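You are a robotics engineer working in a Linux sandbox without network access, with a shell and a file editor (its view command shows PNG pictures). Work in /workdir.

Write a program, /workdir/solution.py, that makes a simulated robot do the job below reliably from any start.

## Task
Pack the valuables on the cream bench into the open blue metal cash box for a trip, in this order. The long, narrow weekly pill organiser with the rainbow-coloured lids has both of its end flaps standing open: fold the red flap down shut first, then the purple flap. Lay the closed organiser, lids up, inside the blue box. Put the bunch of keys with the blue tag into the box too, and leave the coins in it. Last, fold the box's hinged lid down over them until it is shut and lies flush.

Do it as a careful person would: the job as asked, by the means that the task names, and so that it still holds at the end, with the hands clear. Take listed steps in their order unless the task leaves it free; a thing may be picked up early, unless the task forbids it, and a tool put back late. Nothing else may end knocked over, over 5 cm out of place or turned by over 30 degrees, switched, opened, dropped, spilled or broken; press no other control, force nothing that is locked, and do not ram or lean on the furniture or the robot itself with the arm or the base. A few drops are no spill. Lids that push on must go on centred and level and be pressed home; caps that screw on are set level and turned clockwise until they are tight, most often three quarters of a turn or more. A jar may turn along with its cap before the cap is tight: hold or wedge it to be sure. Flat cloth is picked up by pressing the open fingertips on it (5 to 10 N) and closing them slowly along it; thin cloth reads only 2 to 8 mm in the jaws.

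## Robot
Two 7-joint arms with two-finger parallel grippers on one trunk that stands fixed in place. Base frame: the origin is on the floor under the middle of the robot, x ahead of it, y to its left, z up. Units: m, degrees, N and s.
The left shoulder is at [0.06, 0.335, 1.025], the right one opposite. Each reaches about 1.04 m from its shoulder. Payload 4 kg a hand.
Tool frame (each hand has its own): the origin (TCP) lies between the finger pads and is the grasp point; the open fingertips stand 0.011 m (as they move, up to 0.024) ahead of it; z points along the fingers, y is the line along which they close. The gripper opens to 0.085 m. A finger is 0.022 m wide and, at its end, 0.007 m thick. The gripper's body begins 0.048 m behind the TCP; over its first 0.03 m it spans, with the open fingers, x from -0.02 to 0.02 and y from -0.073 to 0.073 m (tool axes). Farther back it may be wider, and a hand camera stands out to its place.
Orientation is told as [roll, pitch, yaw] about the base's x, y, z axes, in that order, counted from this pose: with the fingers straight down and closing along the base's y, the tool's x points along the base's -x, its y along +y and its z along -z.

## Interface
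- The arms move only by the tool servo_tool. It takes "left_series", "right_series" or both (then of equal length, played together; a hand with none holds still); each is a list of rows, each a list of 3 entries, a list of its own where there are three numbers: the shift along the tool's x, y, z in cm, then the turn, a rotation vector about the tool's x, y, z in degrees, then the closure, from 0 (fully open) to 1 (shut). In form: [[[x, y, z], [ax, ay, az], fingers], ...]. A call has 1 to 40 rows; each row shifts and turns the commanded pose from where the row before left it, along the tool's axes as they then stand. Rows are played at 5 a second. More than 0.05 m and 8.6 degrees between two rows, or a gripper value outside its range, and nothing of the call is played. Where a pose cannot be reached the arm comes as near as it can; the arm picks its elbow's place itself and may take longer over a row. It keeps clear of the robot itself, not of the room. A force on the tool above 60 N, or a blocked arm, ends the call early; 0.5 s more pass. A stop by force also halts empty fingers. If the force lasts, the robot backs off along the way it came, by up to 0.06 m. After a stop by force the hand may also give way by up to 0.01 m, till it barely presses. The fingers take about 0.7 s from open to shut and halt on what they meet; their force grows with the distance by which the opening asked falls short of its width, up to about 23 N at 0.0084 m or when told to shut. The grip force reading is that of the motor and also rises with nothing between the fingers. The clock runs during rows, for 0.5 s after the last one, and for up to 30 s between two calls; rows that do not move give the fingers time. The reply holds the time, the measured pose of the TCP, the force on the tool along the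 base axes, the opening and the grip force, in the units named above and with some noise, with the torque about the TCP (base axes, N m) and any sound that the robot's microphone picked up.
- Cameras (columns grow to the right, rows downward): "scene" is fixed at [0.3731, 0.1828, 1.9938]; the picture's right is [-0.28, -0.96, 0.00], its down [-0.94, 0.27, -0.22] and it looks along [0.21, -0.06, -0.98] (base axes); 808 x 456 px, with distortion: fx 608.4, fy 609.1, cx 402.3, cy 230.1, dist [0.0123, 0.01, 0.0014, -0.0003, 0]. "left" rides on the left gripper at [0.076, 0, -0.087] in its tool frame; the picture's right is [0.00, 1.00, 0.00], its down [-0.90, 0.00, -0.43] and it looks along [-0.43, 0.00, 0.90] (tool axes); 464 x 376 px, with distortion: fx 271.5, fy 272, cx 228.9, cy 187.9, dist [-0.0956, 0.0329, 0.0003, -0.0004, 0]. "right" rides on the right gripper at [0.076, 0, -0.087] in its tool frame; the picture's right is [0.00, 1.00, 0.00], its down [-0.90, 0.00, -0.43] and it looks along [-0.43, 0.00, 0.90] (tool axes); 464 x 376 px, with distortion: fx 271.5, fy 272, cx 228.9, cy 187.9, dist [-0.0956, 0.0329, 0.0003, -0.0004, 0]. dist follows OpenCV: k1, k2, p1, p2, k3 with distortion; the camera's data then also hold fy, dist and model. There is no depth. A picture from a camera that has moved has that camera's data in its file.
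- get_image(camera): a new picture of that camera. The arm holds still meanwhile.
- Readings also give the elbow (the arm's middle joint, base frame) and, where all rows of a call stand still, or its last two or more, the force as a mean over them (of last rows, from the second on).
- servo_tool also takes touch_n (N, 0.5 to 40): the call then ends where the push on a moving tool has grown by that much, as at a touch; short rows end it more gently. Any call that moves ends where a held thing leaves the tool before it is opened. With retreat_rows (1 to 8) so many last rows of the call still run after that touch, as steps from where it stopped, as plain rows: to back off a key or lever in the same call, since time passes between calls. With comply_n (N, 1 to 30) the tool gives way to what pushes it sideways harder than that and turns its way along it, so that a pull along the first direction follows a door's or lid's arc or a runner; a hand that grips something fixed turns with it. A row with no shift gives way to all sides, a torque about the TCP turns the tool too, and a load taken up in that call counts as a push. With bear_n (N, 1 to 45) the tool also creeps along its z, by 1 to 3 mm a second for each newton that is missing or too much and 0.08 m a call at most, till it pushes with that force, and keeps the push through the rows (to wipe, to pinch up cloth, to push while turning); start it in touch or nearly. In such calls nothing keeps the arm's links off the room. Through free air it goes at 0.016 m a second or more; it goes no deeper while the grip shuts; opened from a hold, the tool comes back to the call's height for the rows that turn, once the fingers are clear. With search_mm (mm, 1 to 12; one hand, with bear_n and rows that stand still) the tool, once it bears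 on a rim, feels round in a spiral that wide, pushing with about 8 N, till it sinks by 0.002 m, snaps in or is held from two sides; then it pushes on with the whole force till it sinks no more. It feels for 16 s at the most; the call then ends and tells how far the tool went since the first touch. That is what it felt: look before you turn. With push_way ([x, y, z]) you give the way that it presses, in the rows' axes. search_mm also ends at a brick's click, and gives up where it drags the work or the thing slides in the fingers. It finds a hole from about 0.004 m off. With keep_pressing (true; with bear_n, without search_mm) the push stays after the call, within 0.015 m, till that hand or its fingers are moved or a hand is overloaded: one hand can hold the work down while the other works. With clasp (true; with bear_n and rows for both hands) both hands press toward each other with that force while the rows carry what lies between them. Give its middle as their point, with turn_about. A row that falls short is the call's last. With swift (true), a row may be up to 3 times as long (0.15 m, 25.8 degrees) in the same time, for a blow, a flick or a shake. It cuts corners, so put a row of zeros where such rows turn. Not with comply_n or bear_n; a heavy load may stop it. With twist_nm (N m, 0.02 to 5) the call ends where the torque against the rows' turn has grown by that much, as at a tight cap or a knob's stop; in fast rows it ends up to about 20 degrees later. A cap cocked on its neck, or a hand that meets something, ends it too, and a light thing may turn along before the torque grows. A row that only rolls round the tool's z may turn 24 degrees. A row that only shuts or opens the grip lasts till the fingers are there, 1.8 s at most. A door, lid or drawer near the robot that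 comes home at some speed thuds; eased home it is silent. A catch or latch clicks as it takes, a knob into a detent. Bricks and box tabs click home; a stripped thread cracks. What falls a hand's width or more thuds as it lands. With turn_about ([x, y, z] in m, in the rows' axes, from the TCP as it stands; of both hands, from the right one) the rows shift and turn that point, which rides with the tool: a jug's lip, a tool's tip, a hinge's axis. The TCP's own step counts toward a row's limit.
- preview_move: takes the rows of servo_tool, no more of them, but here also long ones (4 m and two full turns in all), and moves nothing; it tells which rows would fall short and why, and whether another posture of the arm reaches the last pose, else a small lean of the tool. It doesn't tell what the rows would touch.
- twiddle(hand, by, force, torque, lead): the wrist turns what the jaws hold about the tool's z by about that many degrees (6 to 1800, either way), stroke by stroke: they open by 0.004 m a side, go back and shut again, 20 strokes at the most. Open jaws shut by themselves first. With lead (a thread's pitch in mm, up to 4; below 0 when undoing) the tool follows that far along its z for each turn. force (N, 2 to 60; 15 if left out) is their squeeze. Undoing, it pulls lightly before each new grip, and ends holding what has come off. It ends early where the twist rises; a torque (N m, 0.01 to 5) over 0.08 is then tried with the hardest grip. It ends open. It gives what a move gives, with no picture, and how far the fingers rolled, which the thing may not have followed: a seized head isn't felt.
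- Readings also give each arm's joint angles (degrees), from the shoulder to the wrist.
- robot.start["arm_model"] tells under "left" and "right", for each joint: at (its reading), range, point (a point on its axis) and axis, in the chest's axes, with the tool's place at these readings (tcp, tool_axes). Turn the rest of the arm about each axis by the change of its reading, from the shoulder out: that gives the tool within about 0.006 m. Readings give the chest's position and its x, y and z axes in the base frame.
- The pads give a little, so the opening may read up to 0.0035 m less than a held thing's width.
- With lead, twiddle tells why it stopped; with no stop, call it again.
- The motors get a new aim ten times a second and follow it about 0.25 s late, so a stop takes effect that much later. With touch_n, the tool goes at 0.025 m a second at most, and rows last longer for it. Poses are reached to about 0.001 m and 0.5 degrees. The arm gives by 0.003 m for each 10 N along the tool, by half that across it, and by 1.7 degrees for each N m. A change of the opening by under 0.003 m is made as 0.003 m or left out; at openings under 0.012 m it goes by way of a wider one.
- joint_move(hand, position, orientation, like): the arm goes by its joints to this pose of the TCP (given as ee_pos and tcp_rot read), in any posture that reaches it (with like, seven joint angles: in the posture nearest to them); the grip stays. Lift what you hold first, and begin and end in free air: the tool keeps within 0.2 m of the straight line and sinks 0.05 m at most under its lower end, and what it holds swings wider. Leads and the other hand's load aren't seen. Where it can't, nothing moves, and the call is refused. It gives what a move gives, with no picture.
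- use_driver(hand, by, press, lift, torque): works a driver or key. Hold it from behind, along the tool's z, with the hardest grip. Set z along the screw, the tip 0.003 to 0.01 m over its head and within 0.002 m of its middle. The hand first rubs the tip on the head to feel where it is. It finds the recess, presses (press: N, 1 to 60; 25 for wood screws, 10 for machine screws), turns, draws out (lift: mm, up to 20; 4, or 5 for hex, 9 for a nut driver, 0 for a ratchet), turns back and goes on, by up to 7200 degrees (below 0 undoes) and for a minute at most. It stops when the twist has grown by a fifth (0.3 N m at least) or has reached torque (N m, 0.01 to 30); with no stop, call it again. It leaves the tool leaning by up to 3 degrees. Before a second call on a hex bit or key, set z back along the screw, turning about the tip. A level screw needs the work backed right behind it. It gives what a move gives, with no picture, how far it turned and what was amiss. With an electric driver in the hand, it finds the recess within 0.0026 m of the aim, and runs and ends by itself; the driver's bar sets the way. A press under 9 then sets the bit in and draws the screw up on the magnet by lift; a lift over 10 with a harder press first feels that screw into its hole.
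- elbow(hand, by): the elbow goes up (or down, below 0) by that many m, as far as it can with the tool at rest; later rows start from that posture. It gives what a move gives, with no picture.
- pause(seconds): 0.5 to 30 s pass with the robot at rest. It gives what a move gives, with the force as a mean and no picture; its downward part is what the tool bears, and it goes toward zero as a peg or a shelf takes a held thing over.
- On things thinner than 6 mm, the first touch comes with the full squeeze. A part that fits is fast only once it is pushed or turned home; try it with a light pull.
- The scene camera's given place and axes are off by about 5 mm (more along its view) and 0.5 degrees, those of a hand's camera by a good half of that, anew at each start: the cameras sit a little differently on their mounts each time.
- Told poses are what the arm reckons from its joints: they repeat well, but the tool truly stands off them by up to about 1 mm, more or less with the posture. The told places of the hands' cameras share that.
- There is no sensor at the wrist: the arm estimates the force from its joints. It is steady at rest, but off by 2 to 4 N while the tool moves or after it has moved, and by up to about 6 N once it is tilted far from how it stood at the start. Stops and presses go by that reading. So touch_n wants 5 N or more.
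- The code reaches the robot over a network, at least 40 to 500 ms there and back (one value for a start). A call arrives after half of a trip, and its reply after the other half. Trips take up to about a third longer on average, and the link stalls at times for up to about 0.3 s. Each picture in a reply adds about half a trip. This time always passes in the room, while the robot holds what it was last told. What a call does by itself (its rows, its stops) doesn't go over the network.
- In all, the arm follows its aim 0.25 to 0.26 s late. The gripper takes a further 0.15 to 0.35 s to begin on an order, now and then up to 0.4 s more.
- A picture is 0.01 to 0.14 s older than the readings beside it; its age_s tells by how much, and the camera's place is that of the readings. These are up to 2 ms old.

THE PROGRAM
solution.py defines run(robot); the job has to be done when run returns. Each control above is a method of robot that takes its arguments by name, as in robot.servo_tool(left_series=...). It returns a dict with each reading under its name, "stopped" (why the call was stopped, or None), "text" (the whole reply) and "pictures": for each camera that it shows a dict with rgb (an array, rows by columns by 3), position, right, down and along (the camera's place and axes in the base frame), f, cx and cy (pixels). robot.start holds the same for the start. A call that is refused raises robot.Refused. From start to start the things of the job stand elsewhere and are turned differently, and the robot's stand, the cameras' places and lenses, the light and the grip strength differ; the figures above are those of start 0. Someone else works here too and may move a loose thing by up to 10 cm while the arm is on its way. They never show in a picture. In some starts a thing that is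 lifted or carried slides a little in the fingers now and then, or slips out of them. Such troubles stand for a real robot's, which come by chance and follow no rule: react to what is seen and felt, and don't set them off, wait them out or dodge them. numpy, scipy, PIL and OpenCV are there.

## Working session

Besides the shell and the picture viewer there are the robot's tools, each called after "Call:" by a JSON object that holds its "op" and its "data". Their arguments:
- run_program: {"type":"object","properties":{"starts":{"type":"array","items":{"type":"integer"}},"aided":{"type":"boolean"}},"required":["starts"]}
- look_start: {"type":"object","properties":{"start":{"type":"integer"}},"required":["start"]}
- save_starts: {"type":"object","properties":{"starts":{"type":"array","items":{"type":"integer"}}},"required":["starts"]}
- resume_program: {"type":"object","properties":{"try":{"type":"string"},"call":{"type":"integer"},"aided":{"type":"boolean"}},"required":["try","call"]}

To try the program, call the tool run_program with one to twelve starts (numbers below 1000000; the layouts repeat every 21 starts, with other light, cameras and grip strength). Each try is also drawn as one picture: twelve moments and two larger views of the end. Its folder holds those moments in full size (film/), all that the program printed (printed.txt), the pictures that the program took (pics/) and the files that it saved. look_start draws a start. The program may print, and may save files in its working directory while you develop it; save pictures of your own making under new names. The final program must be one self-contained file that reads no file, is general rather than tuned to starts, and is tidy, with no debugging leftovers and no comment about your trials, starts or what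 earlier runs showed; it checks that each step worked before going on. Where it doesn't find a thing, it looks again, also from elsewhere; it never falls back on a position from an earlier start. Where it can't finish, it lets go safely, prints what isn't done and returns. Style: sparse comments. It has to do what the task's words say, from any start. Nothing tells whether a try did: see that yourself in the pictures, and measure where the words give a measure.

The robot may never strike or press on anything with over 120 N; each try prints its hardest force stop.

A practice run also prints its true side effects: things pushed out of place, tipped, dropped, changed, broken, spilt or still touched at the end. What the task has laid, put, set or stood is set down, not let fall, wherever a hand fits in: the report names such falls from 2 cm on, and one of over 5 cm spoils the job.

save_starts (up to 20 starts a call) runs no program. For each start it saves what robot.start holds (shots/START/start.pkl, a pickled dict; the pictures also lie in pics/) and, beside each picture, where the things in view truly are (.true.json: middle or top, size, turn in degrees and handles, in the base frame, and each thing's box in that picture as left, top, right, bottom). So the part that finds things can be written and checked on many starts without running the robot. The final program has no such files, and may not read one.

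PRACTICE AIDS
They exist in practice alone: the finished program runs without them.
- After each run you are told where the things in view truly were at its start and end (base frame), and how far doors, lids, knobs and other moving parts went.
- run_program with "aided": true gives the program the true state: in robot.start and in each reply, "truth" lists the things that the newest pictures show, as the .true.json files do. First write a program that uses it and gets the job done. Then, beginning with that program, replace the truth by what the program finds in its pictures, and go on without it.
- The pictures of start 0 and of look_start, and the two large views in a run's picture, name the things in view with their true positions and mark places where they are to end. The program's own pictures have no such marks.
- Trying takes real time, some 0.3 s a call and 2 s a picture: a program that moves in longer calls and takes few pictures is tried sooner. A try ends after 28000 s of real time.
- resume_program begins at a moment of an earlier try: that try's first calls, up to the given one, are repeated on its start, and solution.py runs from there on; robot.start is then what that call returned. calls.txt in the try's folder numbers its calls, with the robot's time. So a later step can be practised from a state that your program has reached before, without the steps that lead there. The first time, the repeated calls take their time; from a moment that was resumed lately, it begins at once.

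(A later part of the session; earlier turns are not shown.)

```bash
cd /workdir && cat src/c_move.py src/d_plan.py
```

```text
UPPER_ARM, FOREARM, WRIST_TO_TCP = 0.421, 0.314, 0.3095
CLUTTER_HEIGHT = 0.17
BLOCKED = 100.0


class Trouble(Exception):
    """A step did not go as planned."""


class Cramped(Trouble):
    """No hand can make the move."""


def tool_axes(yaw, lean=(0.0, 0.0)):
    """Fingers down and turned by `yaw`, then the wrist leant toward `lean` by its length in degrees."""
    return Rotation.from_rotvec(np.radians([-lean[1], lean[0], 0.0])).as_matrix() @ spin(yaw) @ FINGERS_DOWN


def yaw_and_lean(axes):
    back = -axes[:, 2]
    lean = back[:2] / (np.linalg.norm(back[:2]) + 1e-9) * np.degrees(np.arccos(np.clip(back[2], -1, 1)))
    return heading(-(tool_axes(0.0, lean) @ FINGERS_DOWN).T @ axes[:, 0]), lean


def leans(sizes, count=8):
    return [np.zeros(2)] + [size * spin(a)[:2, 0] for size in sizes for a in np.arange(count) * 360 / count]


def over(values, limit):
    return np.clip(values - limit, 0, None)


def unpacked(frames):
    return np.array([f.p for f in frames]), np.array([f.R for f in frames])


def backed(frame, by):
    return frame.shifted(-by * frame.R[:, 2])


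def levelled(frame, points, z):
    """The frame, raised or lowered until the lowest of its points is at this height."""
    return frame.shifted(UP * (z - frame(points)[:, 2].min()))


def touching(axes, point, normal):
    """The pose in which the shut fingertips meet a surface with this normal at this point."""
    tips = fingertips(0.0) @ axes.T
    weights = np.exp(-(tips - tips[0]) @ normal / 0.0004)
    return Frame(point - weights @ tips / weights.sum(), axes)


def block(frame, low, high):
    low, high = np.array(low, float), np.array(high, float)
    return Frame(frame((low + high) / 2), frame.R), (high - low) / 2


def block_gaps(blocks, points):
    gaps = np.full(points.shape[:-1], 1.0)
    for frame, half in blocks:
        outside = np.abs(frame.local(points)) - half
        gaps = np.minimum(gaps, np.linalg.norm(outside.clip(0), axis=-1) + outside.max(-1).clip(None, 0))
    return gaps


def wall_blocks(box):
    (x, y), t = BOX_HALF, 0.003
    return [block(box.frame, (a, b, 0), (c, d, BOX_RIM))
            for a, b, c, d in ((-x, -y, x, t - y), (-x, y - t, x, y + 0.004), (-x, -y, t - x, y), (x - t, -y, x, y))]


def lid_block(frame, degrees):
    return block(frame @ hinged(BOX_HINGE, degrees), (-BOX_HALF[0], -0.174, 0), (BOX_HALF[0], 0, LID_DEPTH))


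def organiser_block(frame):
    return block(frame, (-0.105, -0.028, 0), (0.105, 0.020, 0.026))


def flap_block(frame, cell):
    return block(frame @ flap_frame(cell, FLAP_OPEN), (-0.014, -0.048, -0.002), (0.014, 0, 0.001))


ORGANISER_BALLS = np.array([(x, y, 0.013, 0.013) for x in np.linspace(-0.093, 0.093, 9) for y in (-0.016, 0.008)])
KEY_BALLS = np.array([(x, y, 0.004, 0.005) for x, y in (
    (-0.030, 0), (-0.022, 0.009), (-0.022, -0.009), (0.030, 0), (0.020, 0.027), (0.020, -0.027),
    (-0.007, 0.017), (-0.007, -0.017), (0.008, 0.0), (0.026, 0.014), (0.026, -0.014))])


def carried(balls, held):
    return np.column_stack([held(balls[:, :3]), balls[:, 3]])


@dataclass
class Room:
    blocks: list
    clutter: Clutter

    def spare(self, points):
        """How far points on the bench lie from the box, or below 0 where they leave the bench's free strip."""
        margin = min(self.clutter.distance(points).min() - 0.015, points[:, 0].min() - self.clutter.front)
        return margin if margin < 0 else block_gaps(self.blocks, points).min()

    def cost(self, places, axes, balls, berth=0.025):
        centres = places[:, None] + np.einsum("nij,kj->nki", axes, balls[:, :3])
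        hard = (block_gaps(self.blocks, centres) - balls[:, 3]).min(1)
        beside = (self.clutter.distance(centres) if self.clutter else 1.0) - balls[:, 3]
        above = centres[..., 2] - balls[:, 3] - BENCH
        soft = np.minimum(np.maximum(beside, above - CLUTTER_HEIGHT), beside + 0.10).min(1)
        return (50 * over(berth, hard) + 150 * over(0.008, hard) + 20 * over(0.025, soft)
                + BLOCKED * ((hard < 0.002) | (above.min(1) < -0.006)))

    def unseen(self, frames, points):
        """For each pose of a hand, the share of the points that its camera would miss."""
        places, axes = unpacked(frames)
        eyes = places + axes @ CAMERA
        rays = points - eyes[:, None]
        local = np.einsum("nki,nij->nkj", rays, axes)
        pitch = np.degrees(np.arctan2(-local[..., 0], local[..., 2]))
        framed = (pitch > -5) & (pitch < 40) & (np.abs(local[..., 1]) < 0.55 * np.linalg.norm(local, axis=2))
        along = eyes[:, None, None] + np.linspace(0, 0.9, 12)[:, None] * rays[:, :, None]
        return 1 - (framed & (block_gaps(self.blocks, along).min(2) > 0)).mean(1)


class Hand:
    def __init__(self, robot, side):
        self.robot, self.side = robot, side
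        self.outward = 1.0 if side == "left" else -1.0
        self.shoulder = np.array(robot.start["chest position"]) + [0.06, 0.335 * self.outward, 0.0]
        self.note(robot.start)
        self.aim, self.opening = self.pose, min(self.width, OPEN)
        self.clicked = False
        self.mount_error, self.shots = np.zeros(3), []
        if side in robot.start["pictures"]:
            self.calibrate(robot.start["pictures"][side])

    def note(self, reply):
        axes = Rotation.from_euler("xyz", reply[self.side + "_tcp_rot"], degrees=True).as_matrix() @ FINGERS_DOWN
        self.pose = Frame(np.array(reply[self.side + "_ee_pos"], float), axes)
        self.width = reply[self.side + "_gripper_width"]
        self.joints = reply[self.side + "_joint angles"]
        self.push = reply[self.side + "_contact_force"][2]

    def calibrate(self, picture):
        if self.width > OPEN - 0.001 and len(self.shots) < 4:
            self.shots.append((View(picture), self.pose))
            self.mount_error = mount_error(self.shots)

    def look(self):
        picture = self.robot.get_image(camera=self.side)["pictures"][self.side]
        self.calibrate(picture)
        return View({**picture, "position": picture["position"] + self.pose.R @ self.mount_error}, self.pose, self.width)

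    def posture(self, places, axes):
        """Shoulder-to-wrist distance, wrist bend and the last joint's way from its stop, with the elbow up and out."""
        reach = places - WRIST_TO_TCP * axes[:, :, 2] - self.shoulder
        distance = np.linalg.norm(reach, axis=1, keepdims=True)
        along = reach / distance
        side = np.cross(UP, along)
        side /= np.linalg.norm(side, axis=1, keepdims=True)
        foot = np.minimum((distance ** 2 + UPPER_ARM ** 2 - FOREARM ** 2) / (2 * distance), UPPER_ARM)
        bulge = 0.9 * np.cross(along, side) + 0.436 * self.outward * side
        forearm = reach - foot * along - np.sqrt(UPPER_ARM ** 2 - foot ** 2) * bulge
        local = np.einsum("ni,nij->nj", forearm / np.linalg.norm(forearm, axis=1, keepdims=True), axes)
        bend = np.degrees(np.arccos(np.clip(local[:, 2], -1, 1)))
        return distance[:, 0], bend, np.degrees(np.arctan2(-local[:, 1], -local[:, 0])) % 360

    def strain(self, places, axes):
        distance, bend, wind = self.posture(places, axes)
        slack = np.minimum(wind, 360 - wind)
        return (25 * over(distance, 0.70) + 0.05 * over(bend, 105) + 0.04 * over(40, bend) + 0.03 * over(35, slack)
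                + BLOCKED * ((distance > 0.726) | (distance < 0.3) | (bend > 114) | (bend < 18) | (slack < 12)))

    def cost(self, room, frames, balls, berth=0.025):
        places, axes = unpacked(frames)
        return self.strain(places, axes) + room.cost(places, axes, balls, berth)

    def unwound(self, frame, wind=None):
        """The yaw counted so that turning evenly between two such yaws never crosses the wrist's stop."""
        if wind is None:
            wind = self.posture(frame.p[None], frame.R[None])[2][0]
        return wrap(yaw_and_lean(frame.R)[0] - wind) + wind

    @property
    def yaw(self):
        return self.unwound(self.aim, 180 - self.outward * self.joints[6])

    def within_reach(self, place, yaw, lean):
        """The lean, grown toward the shoulder as far as it takes to reach this place."""
        toward = (self.shoulder - place)[:2] / np.linalg.norm((self.shoulder - place)[:2])
        tries = [lean + extra * toward for extra in range(0, 45, 4)]
        axes = np.array([tool_axes(yaw, t) for t in tries])
        distance, bend, _ = self.posture(np.tile(place, (len(tries), 1)), axes)
        return tries[int(np.argmax((distance < 0.712) & (bend < 108)))]

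    def route(self, room, goal, balls, laden):
        """The cheapest way up, across and down, as (cost, frames); a load stays low and away from the bench's edge."""
        start, (first_yaw, last_yaw) = self.aim, (self.yaw, self.unwound(goal))
        first, last = (start.p, first_yaw, yaw_and_lean(start.R)[1]), (goal.p, last_yaw, yaw_and_lean(goal.R)[1])

        def stop(place, z, turned):
            place, yaw = np.append(place[:2], z), first_yaw + turned * (last_yaw - first_yaw)
            return place, yaw, self.within_reach(place, yaw, first[2] + turned * (last[2] - first[2]))

        lowest = max(start.p[2], goal.p[2])
        heights = [lowest] + [z for z in BENCH + np.array([0.11, 0.16, 0.21, 0.27, 0.30, 0.33]) if z > lowest + 0.01]
        asides = [np.zeros(3)] + [0.05 * spin(a)[:, 0] for a in (180, 90, -90, 0)]
        ways = [(0.0, [])]
        for z, aside, turned in itertools.product(heights, asides, (0, 1)):
            effort = 2 * np.linalg.norm(aside) + 2 * (z - lowest)
            ways.append((effort + 0.1 * turned, [(start.p + aside, z, 0), (start.p + aside, z, turned), (goal.p, z, 1)]))
            for share in (0.25, 0.45, 0.65) if laden and not aside[1] else ():
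                place = start.p + share * (goal.p - start.p) + aside
                ways.append((effort, [(place, start.p[2], turned), (place, z, turned), (goal.p, z, 1)]))
        ends, best = self.cost(room, [start, goal], balls).max(), (np.inf, None)
        for effort, middle in sorted(ways, key=lambda way: way[0]):
            if effort < best[0]:
                stops = [first] + [stop(*entry) for entry in middle] + [last]
                frames = [f for a, b in zip(stops, stops[1:]) for f in self.glide(a, b)]
                costs, places = self.cost(room, frames, balls), unpacked(frames)[0]
                if laden:
                    effort += 4 * (places[:, 2] - start.p[2]).clip(0).mean() + 15 * over(room.clutter.front + 0.04, places[:, 0].min())
                best = min(best, (effort + over(costs.max(), ends) + 0.5 * costs.mean(), frames), key=lambda way: way[0])
        return best

    @staticmethod
    def glide(a, b):
        count = int(np.ceil(max(np.linalg.norm(b[0] - a[0]) / 0.03,
                                (abs(b[1] - a[1]) + np.linalg.norm(b[2] - a[2])) / 8) - 1e-6))
        return [Frame(a[0] + t * (b[0] - a[0]), tool_axes(a[1] + t * (b[1] - a[1]), a[2] + t * (b[2] - a[2])))
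                for t in np.linspace(0, 1, count + 1)] if count > 0 else [Frame(a[0], tool_axes(a[1], a[2]))]

    def rows(self, frames, step, degrees):
        rows, reached, at = [], [], self.aim
        for goal in frames:
            twist = Rotation.from_matrix(at.R.T @ goal.R).as_rotvec()
            count = max(1, int(np.ceil(max(np.linalg.norm(goal.p - at.p) / step,
                                           np.degrees(np.linalg.norm(twist)) / degrees) - 1e-3)))
            shift, part = (goal.p - at.p) / count, Rotation.from_rotvec(twist / count).as_matrix()
            for _ in range(count):
                rows.append([(100 * shift @ at.R).tolist(), np.degrees(twist / count).tolist(),
                             float(np.clip(1 - self.opening / OPEN, 0, 1))])
                at = Frame(at.p + shift, at.R @ part)
                reached.append(at)
        return rows, reached

    def reaches(self, frames):
        frames = frames[:-1:int(np.ceil(len(frames) / 30))] + frames[-1:]
        rows, _ = self.rows(frames, 1.0, 60.0)
        return "fall short" not in self.robot.preview_move(**{self.side + "_series": rows[:40]})["text"]

    def follow(self, frames, step=0.04, degrees=8.4, **options):
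        """Plays the frames and returns why the arm stopped early, or None."""
        rows, reached = self.rows(frames, step, degrees)
        for i in range(0, len(rows), 40):
            reply = self.robot.servo_tool(**{self.side + "_series": rows[i:i + 40]}, **options)
            self.note(reply)
            self.clicked |= "click" in str(reply.get("heard", ""))
            self.aim = reached[i:i + 40][-1]
            if reply["stopped"] or "out of reach" in reply["text"]:
                level = angle_between(self.aim.R, self.pose.R) < 1.0
                self.aim = Frame(self.pose.p, self.aim.R if level else self.pose.R)
            if reply["stopped"]:
                return reply["stopped"]
        return None

    def move(self, frames, step=0.04, degrees=8.4):
        stopped = self.follow(frames, step, degrees)
        if stopped or not frames[-1].near(self.pose, 0.012, 4.0):
            raise Trouble(f"the {self.side} hand did not arrive ({stopped or 'it fell short'})")

    def feel(self, frames, newtons=7.0, step=0.005):
        """Moves gently and tells whether it met something."""
        stopped = self.follow(frames, step, 3.0, touch_n=newtons)
        if stopped and "as much as was asked" not in stopped:
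            raise Trouble(f"the {self.side} hand was stopped ({stopped})")
        return stopped is not None

    def press(self, newtons):
        """Presses down a little more at a time until a catch clicks or the push is this hard."""
        start = self.aim
        for depth in np.arange(0.004, 0.08, 0.004):
            if self.follow([start.shifted(-depth * UP)], 0.001) or self.clicked or self.push > newtons:
                break
        top = self.pose(fingertips(0.0))[:, 2].min()
        self.move([start], 0.02)
        return top

    def way(self, room, goal, load=None, width=0.0):
        balls = hand_balls(max(self.width, width))
        cost, frames = self.route(room, goal, balls if load is None else np.vstack([balls, load]), load is not None)
        return frames if cost < BLOCKED / 2 else None

    def travel(self, room, goal, load=None, opening=None):
        frames = self.way(room, goal, load, opening or 0.0)
        if frames is None:
            raise Trouble(f"no free way for the {self.side} hand")
        if opening is not None:
            self.opening = opening
        self.move(frames)

    def jaws(self, opening):
        self.opening = opening
        self.follow([self.aim])

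    def swing(self, goal):
        """Goes by the joints through free air, into the plain elbow-up posture."""
        wind = self.posture(goal.p[None], goal.R[None])[2][0]
        like = self.outward * np.array([-35, 0, -15, 0, 0, 0, 180 - wind]) + [0, 10, 0, 97, 0, 85, 0]
        if not goal.near(self.pose, 0.02, 5) or np.abs(like - self.joints).max() > 40:
            orientation = Rotation.from_matrix(goal.R @ FINGERS_DOWN).as_euler("xyz", degrees=True)
            self.note(self.robot.joint_move(hand=self.side, position=goal.p.tolist(),
                                            orientation=orientation.tolist(), like=like.tolist()))
            self.aim = goal if goal.near(self.pose, 0.003, 1) else self.pose


RED, PURPLE = 0, 6
RISE = 0.068
SIGHT = np.array([-0.267, 0.0, 0.964])
LID_TOPS = np.array([((cell - 3) * CELL, -0.004, 0.028) for cell in range(1, 6)])
ORGANISER_TOPS = corners(np.linspace(-0.11, 0.11, 5), (-0.028, 0.02), (0.028,))
KEY_TOPS = np.array([(-0.035, 0, 0.008), (0.035, 0, 0.008), (0.0, 0.028, 0.008), (0.0, -0.028, 0.008)])
BOX_TOPS = corners((-0.13, 0.13), (-0.09, 0.07), (BOX_RIM + 0.005,))


def attitudes(yaw, sizes, every=30):
    """Tool axes all round, upright and leaning, each with a small penalty for its lean."""
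    return [(0.01 * np.linalg.norm(lean), tool_axes(yaw + more, lean))
            for more in range(0, 360, every) for lean in leans(sizes)]


def vantages(room, points, distance):
    target, options = points.mean(0), []
    for (_, axes), nearer in itertools.product(attitudes(0, (15, 30, 45)), (1.0, 0.85)):
        ray = axes @ SIGHT
        options.append((3 * (1 + ray[2]) + 1 - nearer, [Frame(target - nearer * distance * ray - axes @ CAMERA, axes)]))
    return with_view(options, room, points)


def with_view(options, room, points, weight=3.0):
    missed = room.unseen([frames[0] for _, frames in options], points) if options else []
    return [(penalty + weight * share, frames) for (penalty, frames), share in zip(options, missed)]


def flap_folds(organiser, cell):
    """Hover, start behind the flap, then the arc that takes it down."""
    options = []
    flaps = [organiser @ flap_frame(cell, degrees) for degrees in (FLAP_OPEN, 95, 75, 55, 35, 12)]
    spot = np.array([0.001 * np.sign(cell - 3), -0.036, 0.0])
    for penalty, axes in attitudes(organiser.yaw, (15, 30)):
        arc = [touching(axes, flap(spot), flap.R[:, 2]) for flap in flaps]
        start = arc[0].shifted(0.02 * organiser.R[:, 1])
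        askew = 0.4 * (1 - abs(axes[:, 1] @ organiser.R[:, 1]))
        options += [(2 * penalty + askew + extra, [backed(start, height), start] + arc[1:])
                    for height, extra in ((0.06, 0.0), (0.10, 0.1))]
    return options


def grips(frame, yaw, pitches, width, height):
    """Poses with the jaws across `frame`, from either side and leant about the line they close along."""
    poses = []
    for flip, pitch in itertools.product((0, 180), pitches):
        axes = spin(yaw + flip) @ FINGERS_DOWN @ turn((0, 1, 0), pitch)
        tips = fingertips(width) @ axes.T
        centre = np.append(-(tip_ahead(width) - height - 0.002) * axes[:2, 2], height - tips[:, 2].min())
        poses.append((abs(pitch), frame @ Frame(centre, axes)))
    return poses


def organiser_grips(organiser):
    return [(0.02 * pitch + 25 * abs(along), pose) for along in (0.0, -0.015, 0.015, -0.03, 0.03)
            for pitch, pose in grips(organiser @ Frame(np.array([along, -0.004, 0.0]), np.eye(3)), 0,
                                     range(-40, 41, 10), ORGANISER_GRIP, 0.004)]


def organiser_beds(box):
    """The two ways the organiser can lie along the box's front wall."""
    return [box @ Frame(np.array([0.0, -0.018, COIN_TOP]) + spin(yaw) @ [0, 0.004, 0], spin(yaw)) for yaw in (0, 180)]


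def bench_beds(room, box, keys):
    """Free places on the bench from which the other hand could take the organiser, the likeliest first."""
    beds = [Frame.flat(room.clutter.front + x, y, yaw) for x, y, yaw in itertools.product(
        (0.035, 0.07, 0.11, 0.15), np.arange(-0.4, 0.41, 0.04), range(0, 180, 15))]
    beds = [bed for bed in beds if room.spare(bed(ORGANISER_TOPS)) > 0.035
            and all(np.linalg.norm(bed.p - other.p) > 0.19 for other in keys)]
    return sorted(beds, key=lambda bed: bed.p[0] + abs(bed.p[1] + box.p[1]) - min(room.spare(bed(ORGANISER_TOPS)), 0.06))


def laying(bed, held, axes):
    """Above the bed and in the bed, for a hand with these axes that holds the organiser like this."""
    middle = np.array([0.0, -0.004, 0.012])
    lowest = held(corners((-0.105, 0.105), (-0.02, 0.02), (0.0,)))
    laid = levelled(Frame(bed(middle) - axes @ held(middle), axes), lowest, bed.p[2])
    return [laid.shifted(RISE * UP), laid]


def organiser_carries(organiser, beds):
    """Hover, grip, above the bed and in the bed."""
    return [(penalty, [backed(grip, 0.08), grip] + laying(bed, grip.inverse() @ organiser, bed.R @ organiser.R.T @ grip.R))
            for penalty, grip in organiser_grips(organiser) for bed in beds]


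def corrected_layings(bed, held, axes):
    """Ways to lay an organiser that has turned in the fingers, with more or less of that turn made good."""
    twist = Rotation.from_matrix(axes.T @ bed.R @ held.R.T).as_rotvec()
    return [(2 * (1 - share) * np.linalg.norm(twist), laying(bed, held, axes @ Rotation.from_rotvec(share * twist).as_matrix()))
            for share in (0.0, 0.33, 0.67, 1.0)]


def key_grips(keys):
    """Hover and grip, with the jaws closing from the ring to the tip of the middle key."""
    options = []
    for askew, (height, extra) in itertools.product((-12, 0, 12), ((0.075, 0.0), (0.055, 0.2))):
        options += [(0.15 * pitch + 0.04 * abs(askew) + extra, [backed(pose, height), pose])
                    for pitch, pose in grips(keys, 90 + askew, (0, -5, 5, -10, 10, -20, 20, -30, 30), KEYS_LENGTH, -0.004)]
    return options


def key_beds(room, box, held):
    """Above and on a free strip of the box's floor, for keys that are held like this."""
    options, lowest = [], np.vstack([fingertips(KEYS_LENGTH), held(KEY_BALLS[:, :3] * [1, 1, 0])])
    spots = box(corners((-0.04, 0.0, 0.04), (-0.041, 0.036, 0.039, 0.042), (0.0,)))
    for (penalty, axes), spot in itertools.product(attitudes(box.yaw, (6, 12, 24), 15), spots):
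        laid = levelled(Frame(spot - axes @ held.p, axes), lowest, box.p[2] + COIN_TOP)
        options.append((penalty + 150 * (laid(held.p)[2] - box.p[2] - COIN_TOP), [laid.shifted(RISE * UP), laid]))
    points = np.array([(frames[1] @ held)(KEY_BALLS[:, :3]) for _, frames in options])
    to_fillet = (BOX_HALF - 0.009 - np.abs(box.local(points)[..., :2])).min(-1)
    gaps = np.minimum(block_gaps(room.blocks, points), to_fillet).min(1) - 0.005
    return [(penalty + 200 * over(0.004, gap), frames) for (penalty, frames), gap in zip(options, gaps)]


def slides(room, outline, spot):
    """Hover, fingertips on a thing's top, and the end of a slide that takes it away from the box."""
    options = []
    for way in (0.06 * spin(a)[:, 0] for a in range(0, 360, 20)):
        if block_gaps(room.blocks, outline + 0.2 * way).min() > block_gaps(room.blocks, outline).min():
            spare = room.spare(outline + way)
            poses = [(penalty, touching(axes, spot, UP)) for penalty, axes in attitudes(0, (15, 30, 45)) if spare > 0]
            options += [(2 * penalty - 30 * spare, [backed(pose, 0.06), pose, pose.shifted(way)]) for penalty, pose in poses]
    return options


def lid_pushes(box):
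    """Hover, start behind the lid's top edge, and the level push that tips the lid over."""
    options = []
    for (penalty, axes), along, behind in itertools.product(
            attitudes(box.yaw, (15, 30, 45)), (-0.07, -0.035, 0.0, 0.035, 0.07), (0.18, 0.20)):
        push = [touching(axes, box((along, y, 0.195)), UP) for y in (behind, 0.12, 0.04)]
        options.append((penalty + abs(along), [push[0].shifted(0.05 * UP)] + push))
    return options


def lid_presses(box, angle):
    """Hover, then the arc on the lid's top that ends just over its place when shut."""
    options = []
    lids = [box @ hinged(BOX_HINGE, degrees) for degrees in np.linspace(angle + 8, 6, 4)]
    for (penalty, axes), along in itertools.product(attitudes(box.yaw, (12, 24)), (-0.04, 0.0, 0.04)):
        arc = [touching(axes, lid((along, -0.148, LID_DEPTH)), lid.R[:, 2]) for lid in lids]
        options.append((3 * penalty + 3 * abs(along), [arc[0].shifted(0.03 * lids[0].R[:, 2])] + arc))
    return options
```

```bash
cd /workdir && cat src/e_job.py
```

```text
REST = np.array([0.33, 0.45, 1.10])
HARDEST_PRESS = 48.0
LID_TIPPED = 62.0
ATTEMPTS = 40
SAME_TROUBLE = 5


@dataclass(frozen=True)
class Hold:
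    hand: Hand
    hover: Frame
    grip: Frame
    width: float
    load: np.ndarray


class Job:
    def __init__(self, robot):
        self.robot = robot
        self.hands = [Hand(robot, side) for side in ("left", "right")]
        self.box = self.organiser = self.clutter = self.hold = self.chosen = None
        self.surveyed = self.before_keys = None
        self.scene_error = np.zeros(3)
        self.standing, self.latched, self.shunned = {RED, PURPLE}, set(), []
        self.organiser_packed = self.keys_packed = self.lid_clicked = self.lid_shut = False

    def room(self, organiser=True, but_flap=None, lid=None):
        if self.box is None:
            return Room([block(Frame.flat(0, 0, 0), (0.52, -1, 0), (1.2, 1, 0.23))], None)
        blocks = wall_blocks(self.box) + [lid_block(self.box.frame, self.box.lid if lid is None else lid)]
        if self.organiser is not None:
            blocks += [flap_block(self.organiser, cell) for cell in self.standing if cell != but_flap]
            blocks += [organiser_block(self.organiser)] if organiser else []
        return Room(blocks, self.clutter)

    def resting(self, hand):
        return np.linalg.norm(hand.pose.p - REST * [1, hand.outward, 1]) < 0.03

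    def ranked(self, options, stages, hands=None):
        """The best few (cost, hand, frames) among (penalty, frames); a stage is (room, balls, berth) for one frame."""
        ranked, firsts = [], [frames[0] for _, frames in options]
        for hand in (hands or self.hands) if options else ():
            costs = np.array([hand.cost(room, [frames[k] for _, frames in options], balls, berth)
                              for k, (room, balls, berth) in enumerate(stages)])
            costs = costs.max(0) + costs.mean(0) + [penalty for penalty, _ in options]
            costs += [0.002 * angle_between(hand.aim.R, first.R) + 5 * over(-hand.outward * first.p[1], 0.05)
                      + sum(first.near(other, 0.04, 25) for other in self.shunned) for first in firsts]
            costs += 0.3 * any(other is not hand and not self.resting(other) for other in self.hands)
            ranked += [(costs[i], hand, options[i][1]) for i in np.argsort(costs)[:8] if costs[i] < BLOCKED / 2]
        return sorted(ranked, key=lambda entry: entry[0])

    def choose(self, options, stages, hands=None, load=None):
        """The best hand and frames that can be got to; the other hand is moved out of the way."""
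        for _, hand, frames in self.ranked(options, stages, hands):
            way = hand.way(self.room(organiser=load is None or self.organiser_packed), frames[0], load)
            if way is not None:
                for other in self.hands:
                    if other is not hand:
                        self.park(other)
                if hand.reaches(way + frames[:2]):
                    self.chosen = frames[0]
                    return hand, frames
        raise Cramped("no hand has room for the next move")

    def park(self, hand):
        if not self.resting(hand):
            rest = Frame(REST * [1, hand.outward, 1], tool_axes(float(np.clip(hand.yaw, 110, 250))))
            if hand.aim.p[2] < BENCH + 0.3 or hand.way(self.room(), rest):
                hand.travel(self.room(), rest)
            hand.swing(rest)

    def scene(self):
        picture = self.robot.get_image(camera="scene")["pictures"]["scene"]
        return View({**picture, "position": np.asarray(picture["position"]) - self.scene_error})

    def overview(self):
        for hand in self.hands:
            self.park(hand)
        return self.scene()

    def close_view(self, points, distance, hands=None):
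        room = self.room()
        hand, (vantage,) = self.choose(vantages(room, points, distance), [(room, hand_balls(OPEN), 0.04)], hands)
        hand.travel(room, vantage, opening=OPEN)
        return hand.look()

    def search(self, what, find, sides):
        """Looks along the bench with the hands' cameras."""
        for y in sides:
            found = find(self.close_view(Frame.flat(0.65, y, 0)(corners((-0.12, 0.12), (-0.15, 0.15), (0.01,))), 0.42))
            if found:
                return found
        raise Trouble(f"I cannot find {what}")

    def survey(self):
        scene = self.overview()
        self.box = rough = find_box(scene) or self.search("the box", find_box, (0.0, -0.25, 0.25))
        organiser = find_organiser(scene)
        self.organiser = organiser and organiser.frame
        self.clutter = Clutter(scene, self.box, self.organiser)
        view = self.close_view(self.box.frame(BOX_TOPS), 0.38)
        box = fit_box(view, rough, 0.3)
        box = box if box.quality > 0.6 else find_box(view)
        if box is None:
            raise Trouble("the box is not where the scene camera showed it")
        in_scene = fit_box(scene, box)
        if in_scene.quality < 0.6 or not in_scene.frame.near(box.frame, 0.035, 4):
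            raise Trouble("the box has moved")
        self.scene_error += in_scene.frame.p - box.frame.p
        self.box = box
        if box.lid > 90:
            self.locate_organiser()
        self.surveyed = scene

    def locate_organiser(self):
        if self.organiser is None:
            self.organiser = self.search("the organiser", find_organiser, (0.4, 0.15, -0.1, -0.4)).frame
        view = self.close_view(self.organiser(ORGANISER_TOPS), 0.28)
        sighting = find_organiser(view, BENCH + COIN_TOP * self.in_box(self.organiser.p))
        if (sighting is None or sighting.quality < 0.88) and self.in_box(self.organiser.p, 0.12):
            propped = find_propped_organiser(view)
            if propped and propped.frame.p[2] > BENCH + 0.015 and (sighting is None or propped.quality > sighting.quality + 0.08):
                sighting = propped
        if sighting is None:
            raise Trouble("the organiser is not where it was first seen")
        self.note_organiser(view, sighting.frame)

    def in_box(self, points, margin=0.0):
        return bool((np.abs(self.box.frame.local(points)[..., :2]) < BOX_HALF + margin).all())

    def note_organiser(self, view, frame):
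        self.organiser = frame
        for cell in (RED, PURPLE):
            stands = flap_stands(view, frame, cell)
            if stands:
                self.standing.add(cell)
                self.latched.discard(cell)
            elif stands is not None:
                self.standing.discard(cell)
        footprint = frame(corners((-0.1, 0.1), (-0.018, 0.018), (0.0,)))
        self.organiser_packed = self.in_box(footprint) and footprint[:, 2].max() < BENCH + 0.02

    def confirm_organiser(self, hand):
        """Looks once more from just above; returns the small correction that a planned move needs."""
        planned, propped = self.organiser, self.organiser.p[2] > BENCH + 0.015
        sighting = fit_organiser(hand.look(), planned, freedom=PROPPED if propped else LYING)
        if sighting.quality < 0.55 or not sighting.frame.near(planned, 0.012, 10 if propped else 5):
            raise Trouble("the organiser has moved")
        self.organiser = sighting.frame
        return sighting.frame @ planned.inverse()

    def confirm_box(self):
        if box_has_moved(self.scene(), self.surveyed, self.box):
            raise Trouble("the box has moved")

    def fold_flap(self, cell):
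        shut, whole, rest = hand_balls(0.0), self.room(), self.room(organiser=False, but_flap=cell)
        options = with_view(flap_folds(self.organiser, cell), whole, self.organiser(LID_TOPS), 2.0)
        hand, frames = self.choose(options, [(whole, shut, 0.02), (whole, shut, 0.0)] + [(rest, shut, 0.02)] * 5)
        hand.travel(whole, frames[0], opening=0.0)
        correction = self.confirm_organiser(hand)
        frames = [correction @ frame for frame in frames]
        hand.clicked = False
        if hand.feel(frames[:2], 9) or hand.feel(frames[2:], 9) and not hand.aim.near(frames[-1], 0.008, 5):
            raise Trouble("the fingers met something on their way round the flap")
        top = hand.press(HARDEST_PRESS) - self.organiser.p[2]
        self.standing.discard(cell)
        hand.move([backed(hand.aim, 0.06)], 0.02)
        if not hand.clicked and not -0.007 < top - FLAP_HINGE[2] < 0.001:
            raise Trouble("the flap neither clicked nor lies flush")
        self.latched.add(cell)

    def take(self, hold):
        hand, grip = hold.hand, hold.grip
        if hand.feel([hold.hover, grip], 8) and not hand.aim.near(grip, 0.002, 5):
            raise Trouble("the fingers met something on their way down")
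        self.hold = hold
        hand.jaws(0.0)
        if abs(hand.width - hold.width) > 0.006:
            raise Trouble("the fingers did not close on it")
        hand.move([grip.shifted(0.025 * UP)], 0.01)
        self.check_hold()

    def check_hold(self):
        if self.hold.hand.width < self.hold.width - 0.015:
            raise Trouble("it slipped from the fingers")

    def set_down(self, laid, opening, leeway):
        """Lowers what is held until it rests, lets go and rises clear."""
        hand = self.hold.hand
        rests = hand.feel([laid.shifted(-0.015 * UP)], 5, 0.004)
        if not rests or hand.aim.p[2] > laid.p[2] + leeway:
            raise Trouble("it did not come to rest where it should")
        self.check_hold()
        hand.jaws(opening)
        self.hold = None
        hand.move([laid.shifted(RISE * UP)], 0.015)

    def slide_clear(self, room, outline, spot):
        """Draws a thing that cannot be gripped where it lies away from the box, with the fingertips on its top."""
        hand, (hover, on, end) = self.choose(slides(room, outline, spot), [(room, hand_balls(0.0), 0.012)] * 3)
        hand.travel(self.room(), hover, opening=0.0)
        hand.feel([hover, on, on.shifted(-0.008 * UP)], 5)
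        pressed = (hand.aim.p[2] - on.p[2] - 0.004) * UP
        hand.move([on.shifted(pressed)])
        hand.move([end.shifted(pressed)], 0.004)
        hand.move([backed(end, 0.06)], 0.015)
        self.surveyed = None

    def choose_carry(self, room, stages):
        """Straight into the box if one hand can do that, else to a place on the bench from which one can."""
        def carries(beds):
            return with_view(organiser_carries(self.organiser, beds), room, self.organiser(LID_TOPS), 1.0)

        def onward(bed):
            return any(cost < 4 for cost, _, _ in self.ranked(organiser_carries(bed, in_box), stages))

        in_box = organiser_beds(self.box.frame)
        try:
            return self.choose(carries(in_box), stages)
        except Cramped:
            spots = bench_beds(room, self.box.frame, search_keys(self.surveyed, self.box, self.clutter))
            spots = list(itertools.islice(filter(onward, spots[:120]), 8))
            return self.choose(carries(spots + [spot @ Frame.flat(0, 0, 180, 0) for spot in spots]), stages)

    def pack_organiser(self):
        free = self.room(organiser=False)
        taking, leaving = [(free, hand_balls(0.07), 0.02)] * 2, [(free, hand_balls(0.056), 0.012)] * 2
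        try:
            hand, (hover, grip, above, laid) = self.choose_carry(free, taking + leaving)
        except Cramped:
            return self.slide_clear(free, self.organiser(ORGANISER_TOPS), self.organiser((0.0, 0.0, FLAP_HINGE[2])))
        held = grip.inverse() @ self.organiser
        bed = laid @ held
        hand.travel(self.room(), hover, opening=0.07)
        correction = self.confirm_organiser(hand)
        self.take(Hold(hand, correction @ hover, correction @ grip, ORGANISER_GRIP, carried(ORGANISER_BALLS, held)))
        for _ in range(3):
            hand.travel(free, above, carried(ORGANISER_BALLS, held))
            self.check_hold()
            self.confirm_box()
            seen = fit_organiser(hand.look(), hand.pose @ held, range(7), PROPPED)
            if seen.quality < 0.55:
                raise Trouble("the organiser has slid in the fingers")
            if seen.frame.near(hand.pose @ held, 0.005, 3):
                break
            held = hand.pose.inverse() @ seen.frame
            _, (above, laid) = self.choose(corrected_layings(bed, held, laid.R), leaving, [hand], carried(ORGANISER_BALLS, held))
        self.set_down(laid, 0.056, 0.02)
        self.organiser = bed
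        view = self.close_view(bed(ORGANISER_TOPS), 0.25, [hand])
        sighting = fit_organiser(view, bed)
        if sighting.quality < 0.7:
            raise Trouble("the organiser does not lie as it was laid")
        self.note_organiser(view, sighting.frame)

    def locate_keys(self, view):
        for guess in search_keys(view, self.box, self.clutter):
            keys = find_keys(self.close_view(guess(KEY_TOPS), 0.24), self.box, guess.p)
            if keys:
                return keys.frame
        return None

    def keys_in_box(self, hands=None):
        floor = self.box.frame(corners((-0.07, 0.07), (0.01, 0.07), (0.01,)))
        return find_keys_in_box(self.close_view(floor, 0.25, hands), self.box, self.organiser) is not None

    def pack_keys(self):
        scene = self.overview()
        keys = self.locate_keys(scene)
        if keys is None and self.before_keys and (self.keys_in_box() or new_in_box(scene, self.before_keys, self.box)):
            self.keys_packed = True
            return
        keys = keys or self.search("the keys", self.locate_keys, (-0.45, -0.2, 0.1, 0.4))
        room = self.room()
        stages = [(room, hand_balls(OPEN), 0.012)] * 2
        try:
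            hand, (hover, grip) = self.choose(with_view(key_grips(keys), room, keys(KEY_TOPS), 1.0), stages)
        except Cramped:
            return self.slide_clear(room, keys(KEY_TOPS), keys((-0.007, 0.0, 0.006)))
        held = grip.inverse() @ keys
        hand.travel(room, hover, opening=OPEN)
        seen = find_keys(hand.look(), self.box, keys.p)
        if seen is None or not seen.frame.near(keys, 0.012, 10):
            raise Trouble("the keys have moved")
        correction = seen.frame @ keys.inverse()
        load = carried(KEY_BALLS, held)
        self.take(Hold(hand, correction @ hover, correction @ grip, KEYS_LENGTH, load))
        self.before_keys = scene
        _, (above, laid) = self.choose(key_beds(room, self.box.frame, held), stages, [hand], load)
        hand.travel(room, above, load)
        self.check_hold()
        self.confirm_box()
        self.set_down(laid, OPEN, 0.015)
        if not self.keys_in_box([hand]):
            raise Trouble("I do not see the keys in the box")
        self.keys_packed = True

    def shut_lid(self):
        shut = hand_balls(0.0)
        if self.box.lid > 80:
            stages = [(self.room(), shut, 0.012)] * 2 + [(self.room(lid=angle), WRIST_BALLS, 0.02) for angle in (90, LID_TIPPED)]
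            hand, frames = self.choose(lid_pushes(self.box.frame), stages)
            hand.travel(self.room(), frames[0], opening=0.0)
            self.confirm_box()
            hand.clicked = False
            if hand.feel(frames[1:2], 9) or hand.feel(frames[2:], 25):
                raise Trouble("the lid does not give way")
            self.lid_clicked = hand.clicked
            self.box = replace(self.box, lid=0.0 if hand.clicked else LID_TIPPED)
        hand, frames = self.choose(lid_presses(self.box.frame, self.box.lid), [(self.room(lid=0.0), shut, 0.012)] * 5)
        hand.travel(self.room(), frames[0], opening=0.0)
        hand.clicked = False
        hand.feel(frames[1:], 12)
        self.box = replace(self.box, lid=0.0)
        top = hand.press(8 if self.lid_clicked else HARDEST_PRESS) - BENCH
        hand.move([backed(hand.aim, 0.05)], 0.02)
        if abs(top - BOX_HINGE[2] - LID_DEPTH) > 0.003:
            self.lid_clicked = False
            raise Trouble("the lid does not lie flush")
        box = find_box(self.overview())
        if box is None or box.lid > 20:
            raise Trouble("the box does not look shut")
        self.lid_shut = True

    def let_go(self):
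        """Sets whatever is still held down where it was taken, and frees the hand."""
        if self.hold is None:
            return
        hand, hover, grip = self.hold.hand, self.hold.hover, self.hold.grip
        hand.jaws(0.0)
        if hand.width > 0.02 and not hand.aim.near(grip, 0.01, 5):
            hand.travel(self.room(organiser=self.organiser_packed), grip.shifted(0.025 * UP), self.hold.load)
            hand.feel([grip.shifted(-0.012 * UP)], 5, 0.004)
        opening, self.hold = min(self.hold.width + 0.022, OPEN), None
        if hand.aim.near(grip, 0.03, 5):
            hand.jaws(opening)
            hand.move([hover], 0.015)

    def steps_left(self):
        steps = [(f"shutting the {LID_COLOURS[cell]} flap", cell in self.latched, partial(self.fold_flap, cell))
                 for cell in (RED, PURPLE)]
        steps += [("laying the organiser in the box", self.organiser_packed, self.pack_organiser),
                  ("putting the keys into the box", self.keys_packed, self.pack_keys),
                  ("shutting the box", self.lid_shut, self.shut_lid)]
        return [(name, step) for name, done, step in steps if not done]


def run(robot):
    job, troubles = Job(robot), Counter()
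    for _ in range(ATTEMPTS):
        if not job.steps_left() or SAME_TROUBLE in troubles.values():
            break
        name, step = job.steps_left()[0]
        try:
            if job.surveyed is None:
                job.let_go()
                job.survey()
            else:
                step()
        except (Trouble, robot.Refused) as trouble:
            print(f"While {name}: {trouble}.")
            troubles[name, str(trouble)] += 1
            job.shunned += [job.chosen] if job.chosen else []
            job.surveyed = job.chosen = None
    try:
        job.let_go()
        for hand in job.hands:
            job.park(hand)
    except (Trouble, robot.Refused) as trouble:
        print(f"While clearing the hands: {trouble}.")
    left = [name for name, _ in job.steps_left()]
    print("Not done: " + "; ".join(left) + "." if left else "The box is packed and shut.")
```

```bash
cd /workdir && cat src/z_dev.py t_mock.py sm.sh kl.sh lg.sh
```

```text
# ---------------- development logging ----------------
import time as _time
_T = {}
_run = run
_print = print
_log = []


def print(*a):
    line = " ".join(str(x) for x in a)
    _log.append(line)
    if line[:1] not in " =":
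        _print(line[:200])


class _Proxy:
    def __init__(self, robot):
        self._r = robot
        self.start, self.Refused = robot.start, robot.Refused
        self.n = 0
        self._truth(robot.start)

    def _truth(self, rep):
        for t in rep.get("truth", []) or []:
            if isinstance(t, dict):
                _T[t["name"]] = {**_T.get(t["name"], {}), **t, "call": self.n}

    def __getattr__(self, name):
        f = getattr(self._r, name)

        def call(**kw):
            rep = f(**kw)
            self.n += 1
            self._truth(rep)
            if name == "servo_tool":
                side = "left" if "left_series" in kw else "right"
                j = rep[side + "_joint angles"]
                print(f"  [{self.n}] t{rep['time']:.0f} {side[0]} n{len(kw[side + '_series'])} tn{kw.get('touch_n', '-')}",
                      np.round(rep[side + "_ee_pos"], 3).tolist(), "F", rep[side + "_contact_force"], "w", rep[side + "_gripper_width"],
                      "j", np.round(j).astype(int).tolist(), (rep["stopped"] or "").replace("the force on the tool changed by as much as was asked", "TOUCH").split("; the comm")[0][:150], rep.get("heard", "") or "")
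            elif name == "preview_move":
                if "fall short" in rep["text"]:
                    print(f"  [{self.n}] PREVIEW", rep["text"])
            elif name == "joint_move":
                print(f"  [{self.n}] joint_move", rep[kw["hand"] + "_joint angles"], rep["stopped"])
            else:
                print(f"  [{self.n}] {name} {kw.get('camera')}", _state())
            return rep
        return call


def _state():
    out = ""
    for n, k in (("weekly pill box", "O"), ("bunch of keys", "K"), ("cash box", "B")):
        if n in _T:
            t = _T[n]
            out += f" {k}{t.get('centre', t.get('top'))} {t['yaw']} t{t.get('tilt')}"
    out += " " + " ".join(f"{n[:3]}{t['now']}" for n, t in _T.items() if "lid" in n and "now" in t and abs(t["now"]) > 0.05)
    return out


def _err(frame, name, off=(0, 0)):
    if frame is None:
        return "None"
    s = f"{np.round(frame.p, 3).tolist()} yaw {frame.yaw:.1f} tilt {frame.tilt:.1f}"
    if name in _T:
        t = _T[name]
        d = frame.p[:2] - np.array(t.get("centre", t.get("top"))[:2]) - spin(t["yaw"])[:2, :2] @ off
        s += f" ERR {np.round(d * 1000, 1).tolist()} {wrap(frame.yaw - t['yaw']):.1f}"
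    return s


def _wrapf(name, show):
    f = globals()[name]

    def g(*a, **k):
        t0 = _time.process_time()
        r = f(*a, **k)
        print(f"    {name}: {show(r)} ({_time.process_time() - t0:.1f}s)")
        return r
    globals()[name] = g


def _wrapm(cls, name, show=None):
    f = getattr(cls, name)

    def g(self, *a, **k):
        if show is None:
            print("==", name, *a)
        t0 = _time.process_time()
        r = f(self, *a, **k)
        if show:
            print(f"    {name}: {show(self, r)} ({_time.process_time() - t0:.1f}s)")
        return r
    setattr(cls, name, g)


def _sight(name, off=(0, 0)):
    return lambda r: "None" if r is None else f"q{r.quality:.2f} lid {r.lid:.1f} " + _err(r.frame, name, off)


def _chosen(self, r):
    hand, frames = r
    d, b, w = hand.posture(*unpacked(frames))
    y, l = yaw_and_lean(frames[-1].R)
    return f"{hand.side} {np.round(frames[-1].p, 3).tolist()} yaw {y:.0f} lean {np.round(l).tolist()} d{d.max():.3f} bend {b.min():.0f}-{b.max():.0f} wind {w[0]:.0f}/{w[-1]:.0f}"


def run(robot):
    _wrapf("fit_organiser", _sight("weekly pill box"))
    _wrapf("find_box", _sight("cash box"))
    _wrapf("find_keys", _sight("bunch of keys"))
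    _wrapf("find_keys_in_box", _sight("bunch of keys"))
    _wrapf("flap_stands", str)
    _wrapf("new_in_box", str)
    _wrapf("mount_error", lambda r: f"{np.round(r * 1000, 1)}")
    _wrapf("search_keys", lambda r: [_err(f, "bunch of keys") for f in r])
    _wrapm(Job, "choose", _chosen)
    _wrapm(Job, "survey", lambda s, r: "box " + _sight("cash box")(s.box) + f" scene_error {np.round(s.scene_error * 1000, 1)}")
    for n in ("fold_flap", "pack_organiser", "pack_keys", "shut_lid", "let_go"):
        _wrapm(Job, n)
    _wrapm(Job, "slide_clear", lambda s, r: "done")
    _wrapf("box_has_moved", str)
    _wrapm(Hand, "press", lambda s, r: f"top {r - BENCH:.4f} clicked {s.clicked}")
    try:
        _run(_Proxy(robot))
    finally:
        open("log.txt", "w").write("\n".join(_log) + "\n")
import os; os.environ['OMP_NUM_THREADS']='1'; os.environ['OPENBLAS_NUM_THREADS']='1'
exec(open('t_plan.py').read())
cv2.setNumThreads(1)
W={}
def _follow(self,frames,step=0.04,degrees=8.4,**o):
    self.aim=self.pose=frames[-1]; self.joints=[0]*6+[self.outward*(180-self.posture(self.aim.p[None],self.aim.R[None])[2][0])]
    self.width=self.opening or (W['job'].hold.width if W['job'].hold and W['job'].hold.hand is self else 0.0)
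    if o.get('touch_n')==5: self.aim=self.pose=frames[-1].shifted(0.015*UP); return 'as much as was asked'
    if o.get('touch_n')==25: self.clicked=True
Hand.follow=_follow; Hand.swing=lambda s,g:_follow(s,[g]); Hand.look=lambda s:None; Hand.calibrate=lambda s,p:None
def _press(s,n): s.clicked=True; return BENCH+0.082
Hand.press=_press
_route=Hand.route
def route(s,room,goal,balls,laden):
    c,fr=_route(s,room,goal,balls,laden); s.last=(c,fr,room,balls); return c,fr
Hand.route=route
_travel=Hand.travel
def travel(s,room,goal,load=None,opening=None):
    _travel(s,room,goal,load,opening); c,fr,room,balls=s.last
    g=min((block_gaps(room.blocks,x(balls[:,:3]))-balls[:,3]).min() for x in fr)
    W['log'].append('%s%s%.0f'%('T' if load is None else 'C',s.side[0],g*1000))
Hand.travel=travel
_choose=Job.choose
def choose(s,options,stages,hands=None,load=None):
    h,f=_choose(s,options,stages,hands,load)
    g=min((block_gaps(r.blocks,x(b[:,:3]))-b[:,3]).min() for x,(r,b,_) in zip(f,stages) if _>0)
    c=max(h.cost(r,[x],b,be)[0] for x,(r,b,be) in zip(f,stages))
    W['log'].append('[%.1f g%.0f L%.0f]'%(c,g*1000,np.linalg.norm(yaw_and_lean(f[-1].R)[1]))); W['worst']=max(W['worst'],c); W['f']=f; return h,f
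Job.choose=choose
Job.confirm_organiser=lambda s,h:Frame(np.zeros(3),np.eye(3)); Job.confirm_box=lambda s:None; Job.scene=lambda s:None
def note_organiser(s,v,f): W['log'].append('AT(%.2f %.2f %.0f)'%(*f.p[:2],f.yaw)); s.organiser=f; s.organiser_packed=s.in_box(f.p)
Job.note_organiser=note_organiser
fit_organiser=lambda v,f,*a,**k:Sighting(f,1.0)
search_keys=lambda *a:[W['job'].keys]; find_keys=lambda *a:Sighting(W['job'].keys,1.0); find_keys_in_box=lambda *a:True
find_box=lambda v:W['job'].box
_slide=Job.slide_clear
def slide(s,room,outline,spot):
    W['log'].append('SLIDE'); _slide(s,room,outline,spot); d=(W['f'][2].p-W['f'][1].p)
    if s.organiser_packed: s.keys=s.keys.shifted(d)
    else: s.organiser=s.organiser.shifted(d)
Job.slide_clear=slide
def play(j):
    W.update(job=j,log=[],worst=0); j.clutter.front=j.clutter.line-FREE_STRIP
    for h in j.hands: _follow(h,[h.aim])
    try:
        name='survey'; j.close_view(j.box.frame(BOX_TOPS),0.38); j.close_view(j.organiser(ORGANISER_TOPS),0.28)
        for _ in range(8):
            if not j.steps_left(): break
            name,step=j.steps_left()[0]; W['log'].append('|'); step()
        for h in j.hands: j.park(h)
        return 'ok' if not j.steps_left() else 'loop'
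    except Trouble as t: return name+': '+str(t)
def layout(seed):
    rng=np.random.default_rng(seed); j=make(5); far=rng.random()<0.15; line=0.85 if far else 0.79; edge=line-0.28
    c=j.clutter; c.line=line; c.front=line-FREE_STRIP; c.field=line-c.grid.x
    while True:
        b=Frame.flat(rng.uniform(edge+0.1,edge+0.16),rng.uniform(-0.26 if far else -0.15,0.04),rng.uniform(-180,180))
        P=b(BASE_SHAPE); L=b(box_parts(105)[1][1])
        if P[:,0].min()>edge-0.01 and P[:,0].max()<line and L[:,0].max()<line+0.06: break
    j.box=Sighting(b,1,105.); room=Room(wall_blocks(j.box)+[lid_block(b,105)],None)
    while True:
        o=Frame.flat(rng.uniform(edge+0.05,edge+0.22),b.p[1]+rng.uniform(0.25,0.55 if not far else 0.7),rng.uniform(-180,180)); P=o(corners(np.linspace(-0.105,0.105,7),(-0.028,0.036),(0.0,)))
        if P[:,0].min()>edge-0.01 and P[:,0].max()<line and block_gaps(room.blocks,P).min()>0.03 and o.p[1]<0.54: break
    while True:
        k=Frame.flat(rng.uniform(edge+0.05,edge+0.24),b.p[1]-rng.uniform(0.18,0.52),rng.uniform(-180,180))
        if block_gaps(room.blocks,k.p[None]).min()>0.08 and k.p[1]>-0.6: break
    j.organiser,j.keys=o,k
    return j
def describe(j):
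    b,o,k=j.box.frame,j.organiser,j.keys
    return 'B %.2f %.2f %4.0f O %.2f %.2f %4.0f K %.2f %.2f %4.0f'%(*b.p[:2],b.yaw,*o.p[:2],o.yaw,*k.p[:2],k.yaw)
def one(s):
    j=make(s) if s<41 else layout(s); d=describe(j); t0=time.time(); r=play(j)
    return s,r,W['worst'],d,' '.join(W['log']),time.time()-t0
if __name__=='__main__':
    from multiprocessing import Pool
    seeds=eval(sys.argv[1]); limit=float(sys.argv[2]); n=0
    with Pool(2) as p:
        for s,r,w,d,l,t in p.imap(one,seeds):
            n+=r=='ok'
            if r!='ok' or w>limit: print(s,r,'%.1f'%w,d,'%.0fs'%t,'\n     ',l[90:400] if len(sys.argv)>3 else '',flush=True)
    print('ok',n,'of',len(seeds))
#!/bin/sh
# sm.sh RUN : setbacks and last truth per start
for d in runs/$1_start*; do echo "$d: $(grep -c '^While' $d/log.txt) setbacks; $(grep find_keys_in_box $d/log.txt | tail -1 | cut -c5-32); $(grep get_image $d/log.txt | tail -1 | sed -E 's/.*scene  //')"; grep '^While' $d/log.txt | cut -c1-150; done
#!/bin/sh
# kl.sh RUNDIR : key-stage log without the re-surveys
awk '/== pack_keys/{f=1} /== shut_lid/{f=0} f' runs/$1/log.txt | awk '/== let_go/{s=1} /== pack_keys/{s=0} !s' | grep -vE "mount_error|get_image scene|search_keys|joint_move|box_has" | sed -E 's/O\[[^K]*K/K/; s/B\[.*//; s/ j \[[^]]*\]//; s/ lid 0.0//; s/ tilt 0.0//; s/\([0-9.]+s\)//' | cut -c1-150
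#!/bin/sh
# lg.sh DIR FROM_PATTERN NLINES
sed -n "/$2/,\$p" runs/$1/log.txt | sed -E 's/ B\[[^ ]* [^ ]* [^ ]* [^ ]* t[0-9None]*//; s/ j \[[^]]*\]//; s/ \([0-9.]*s\)$//; s/stopped in row ([0-9]+) \([a-z]* hand\):/row\1/; s/ lid 0.0//; s/ tilt 0.0//' | grep -v "mount_error\|joint_move" | cut -c1-${4:-170} | head -${3:-60}
```

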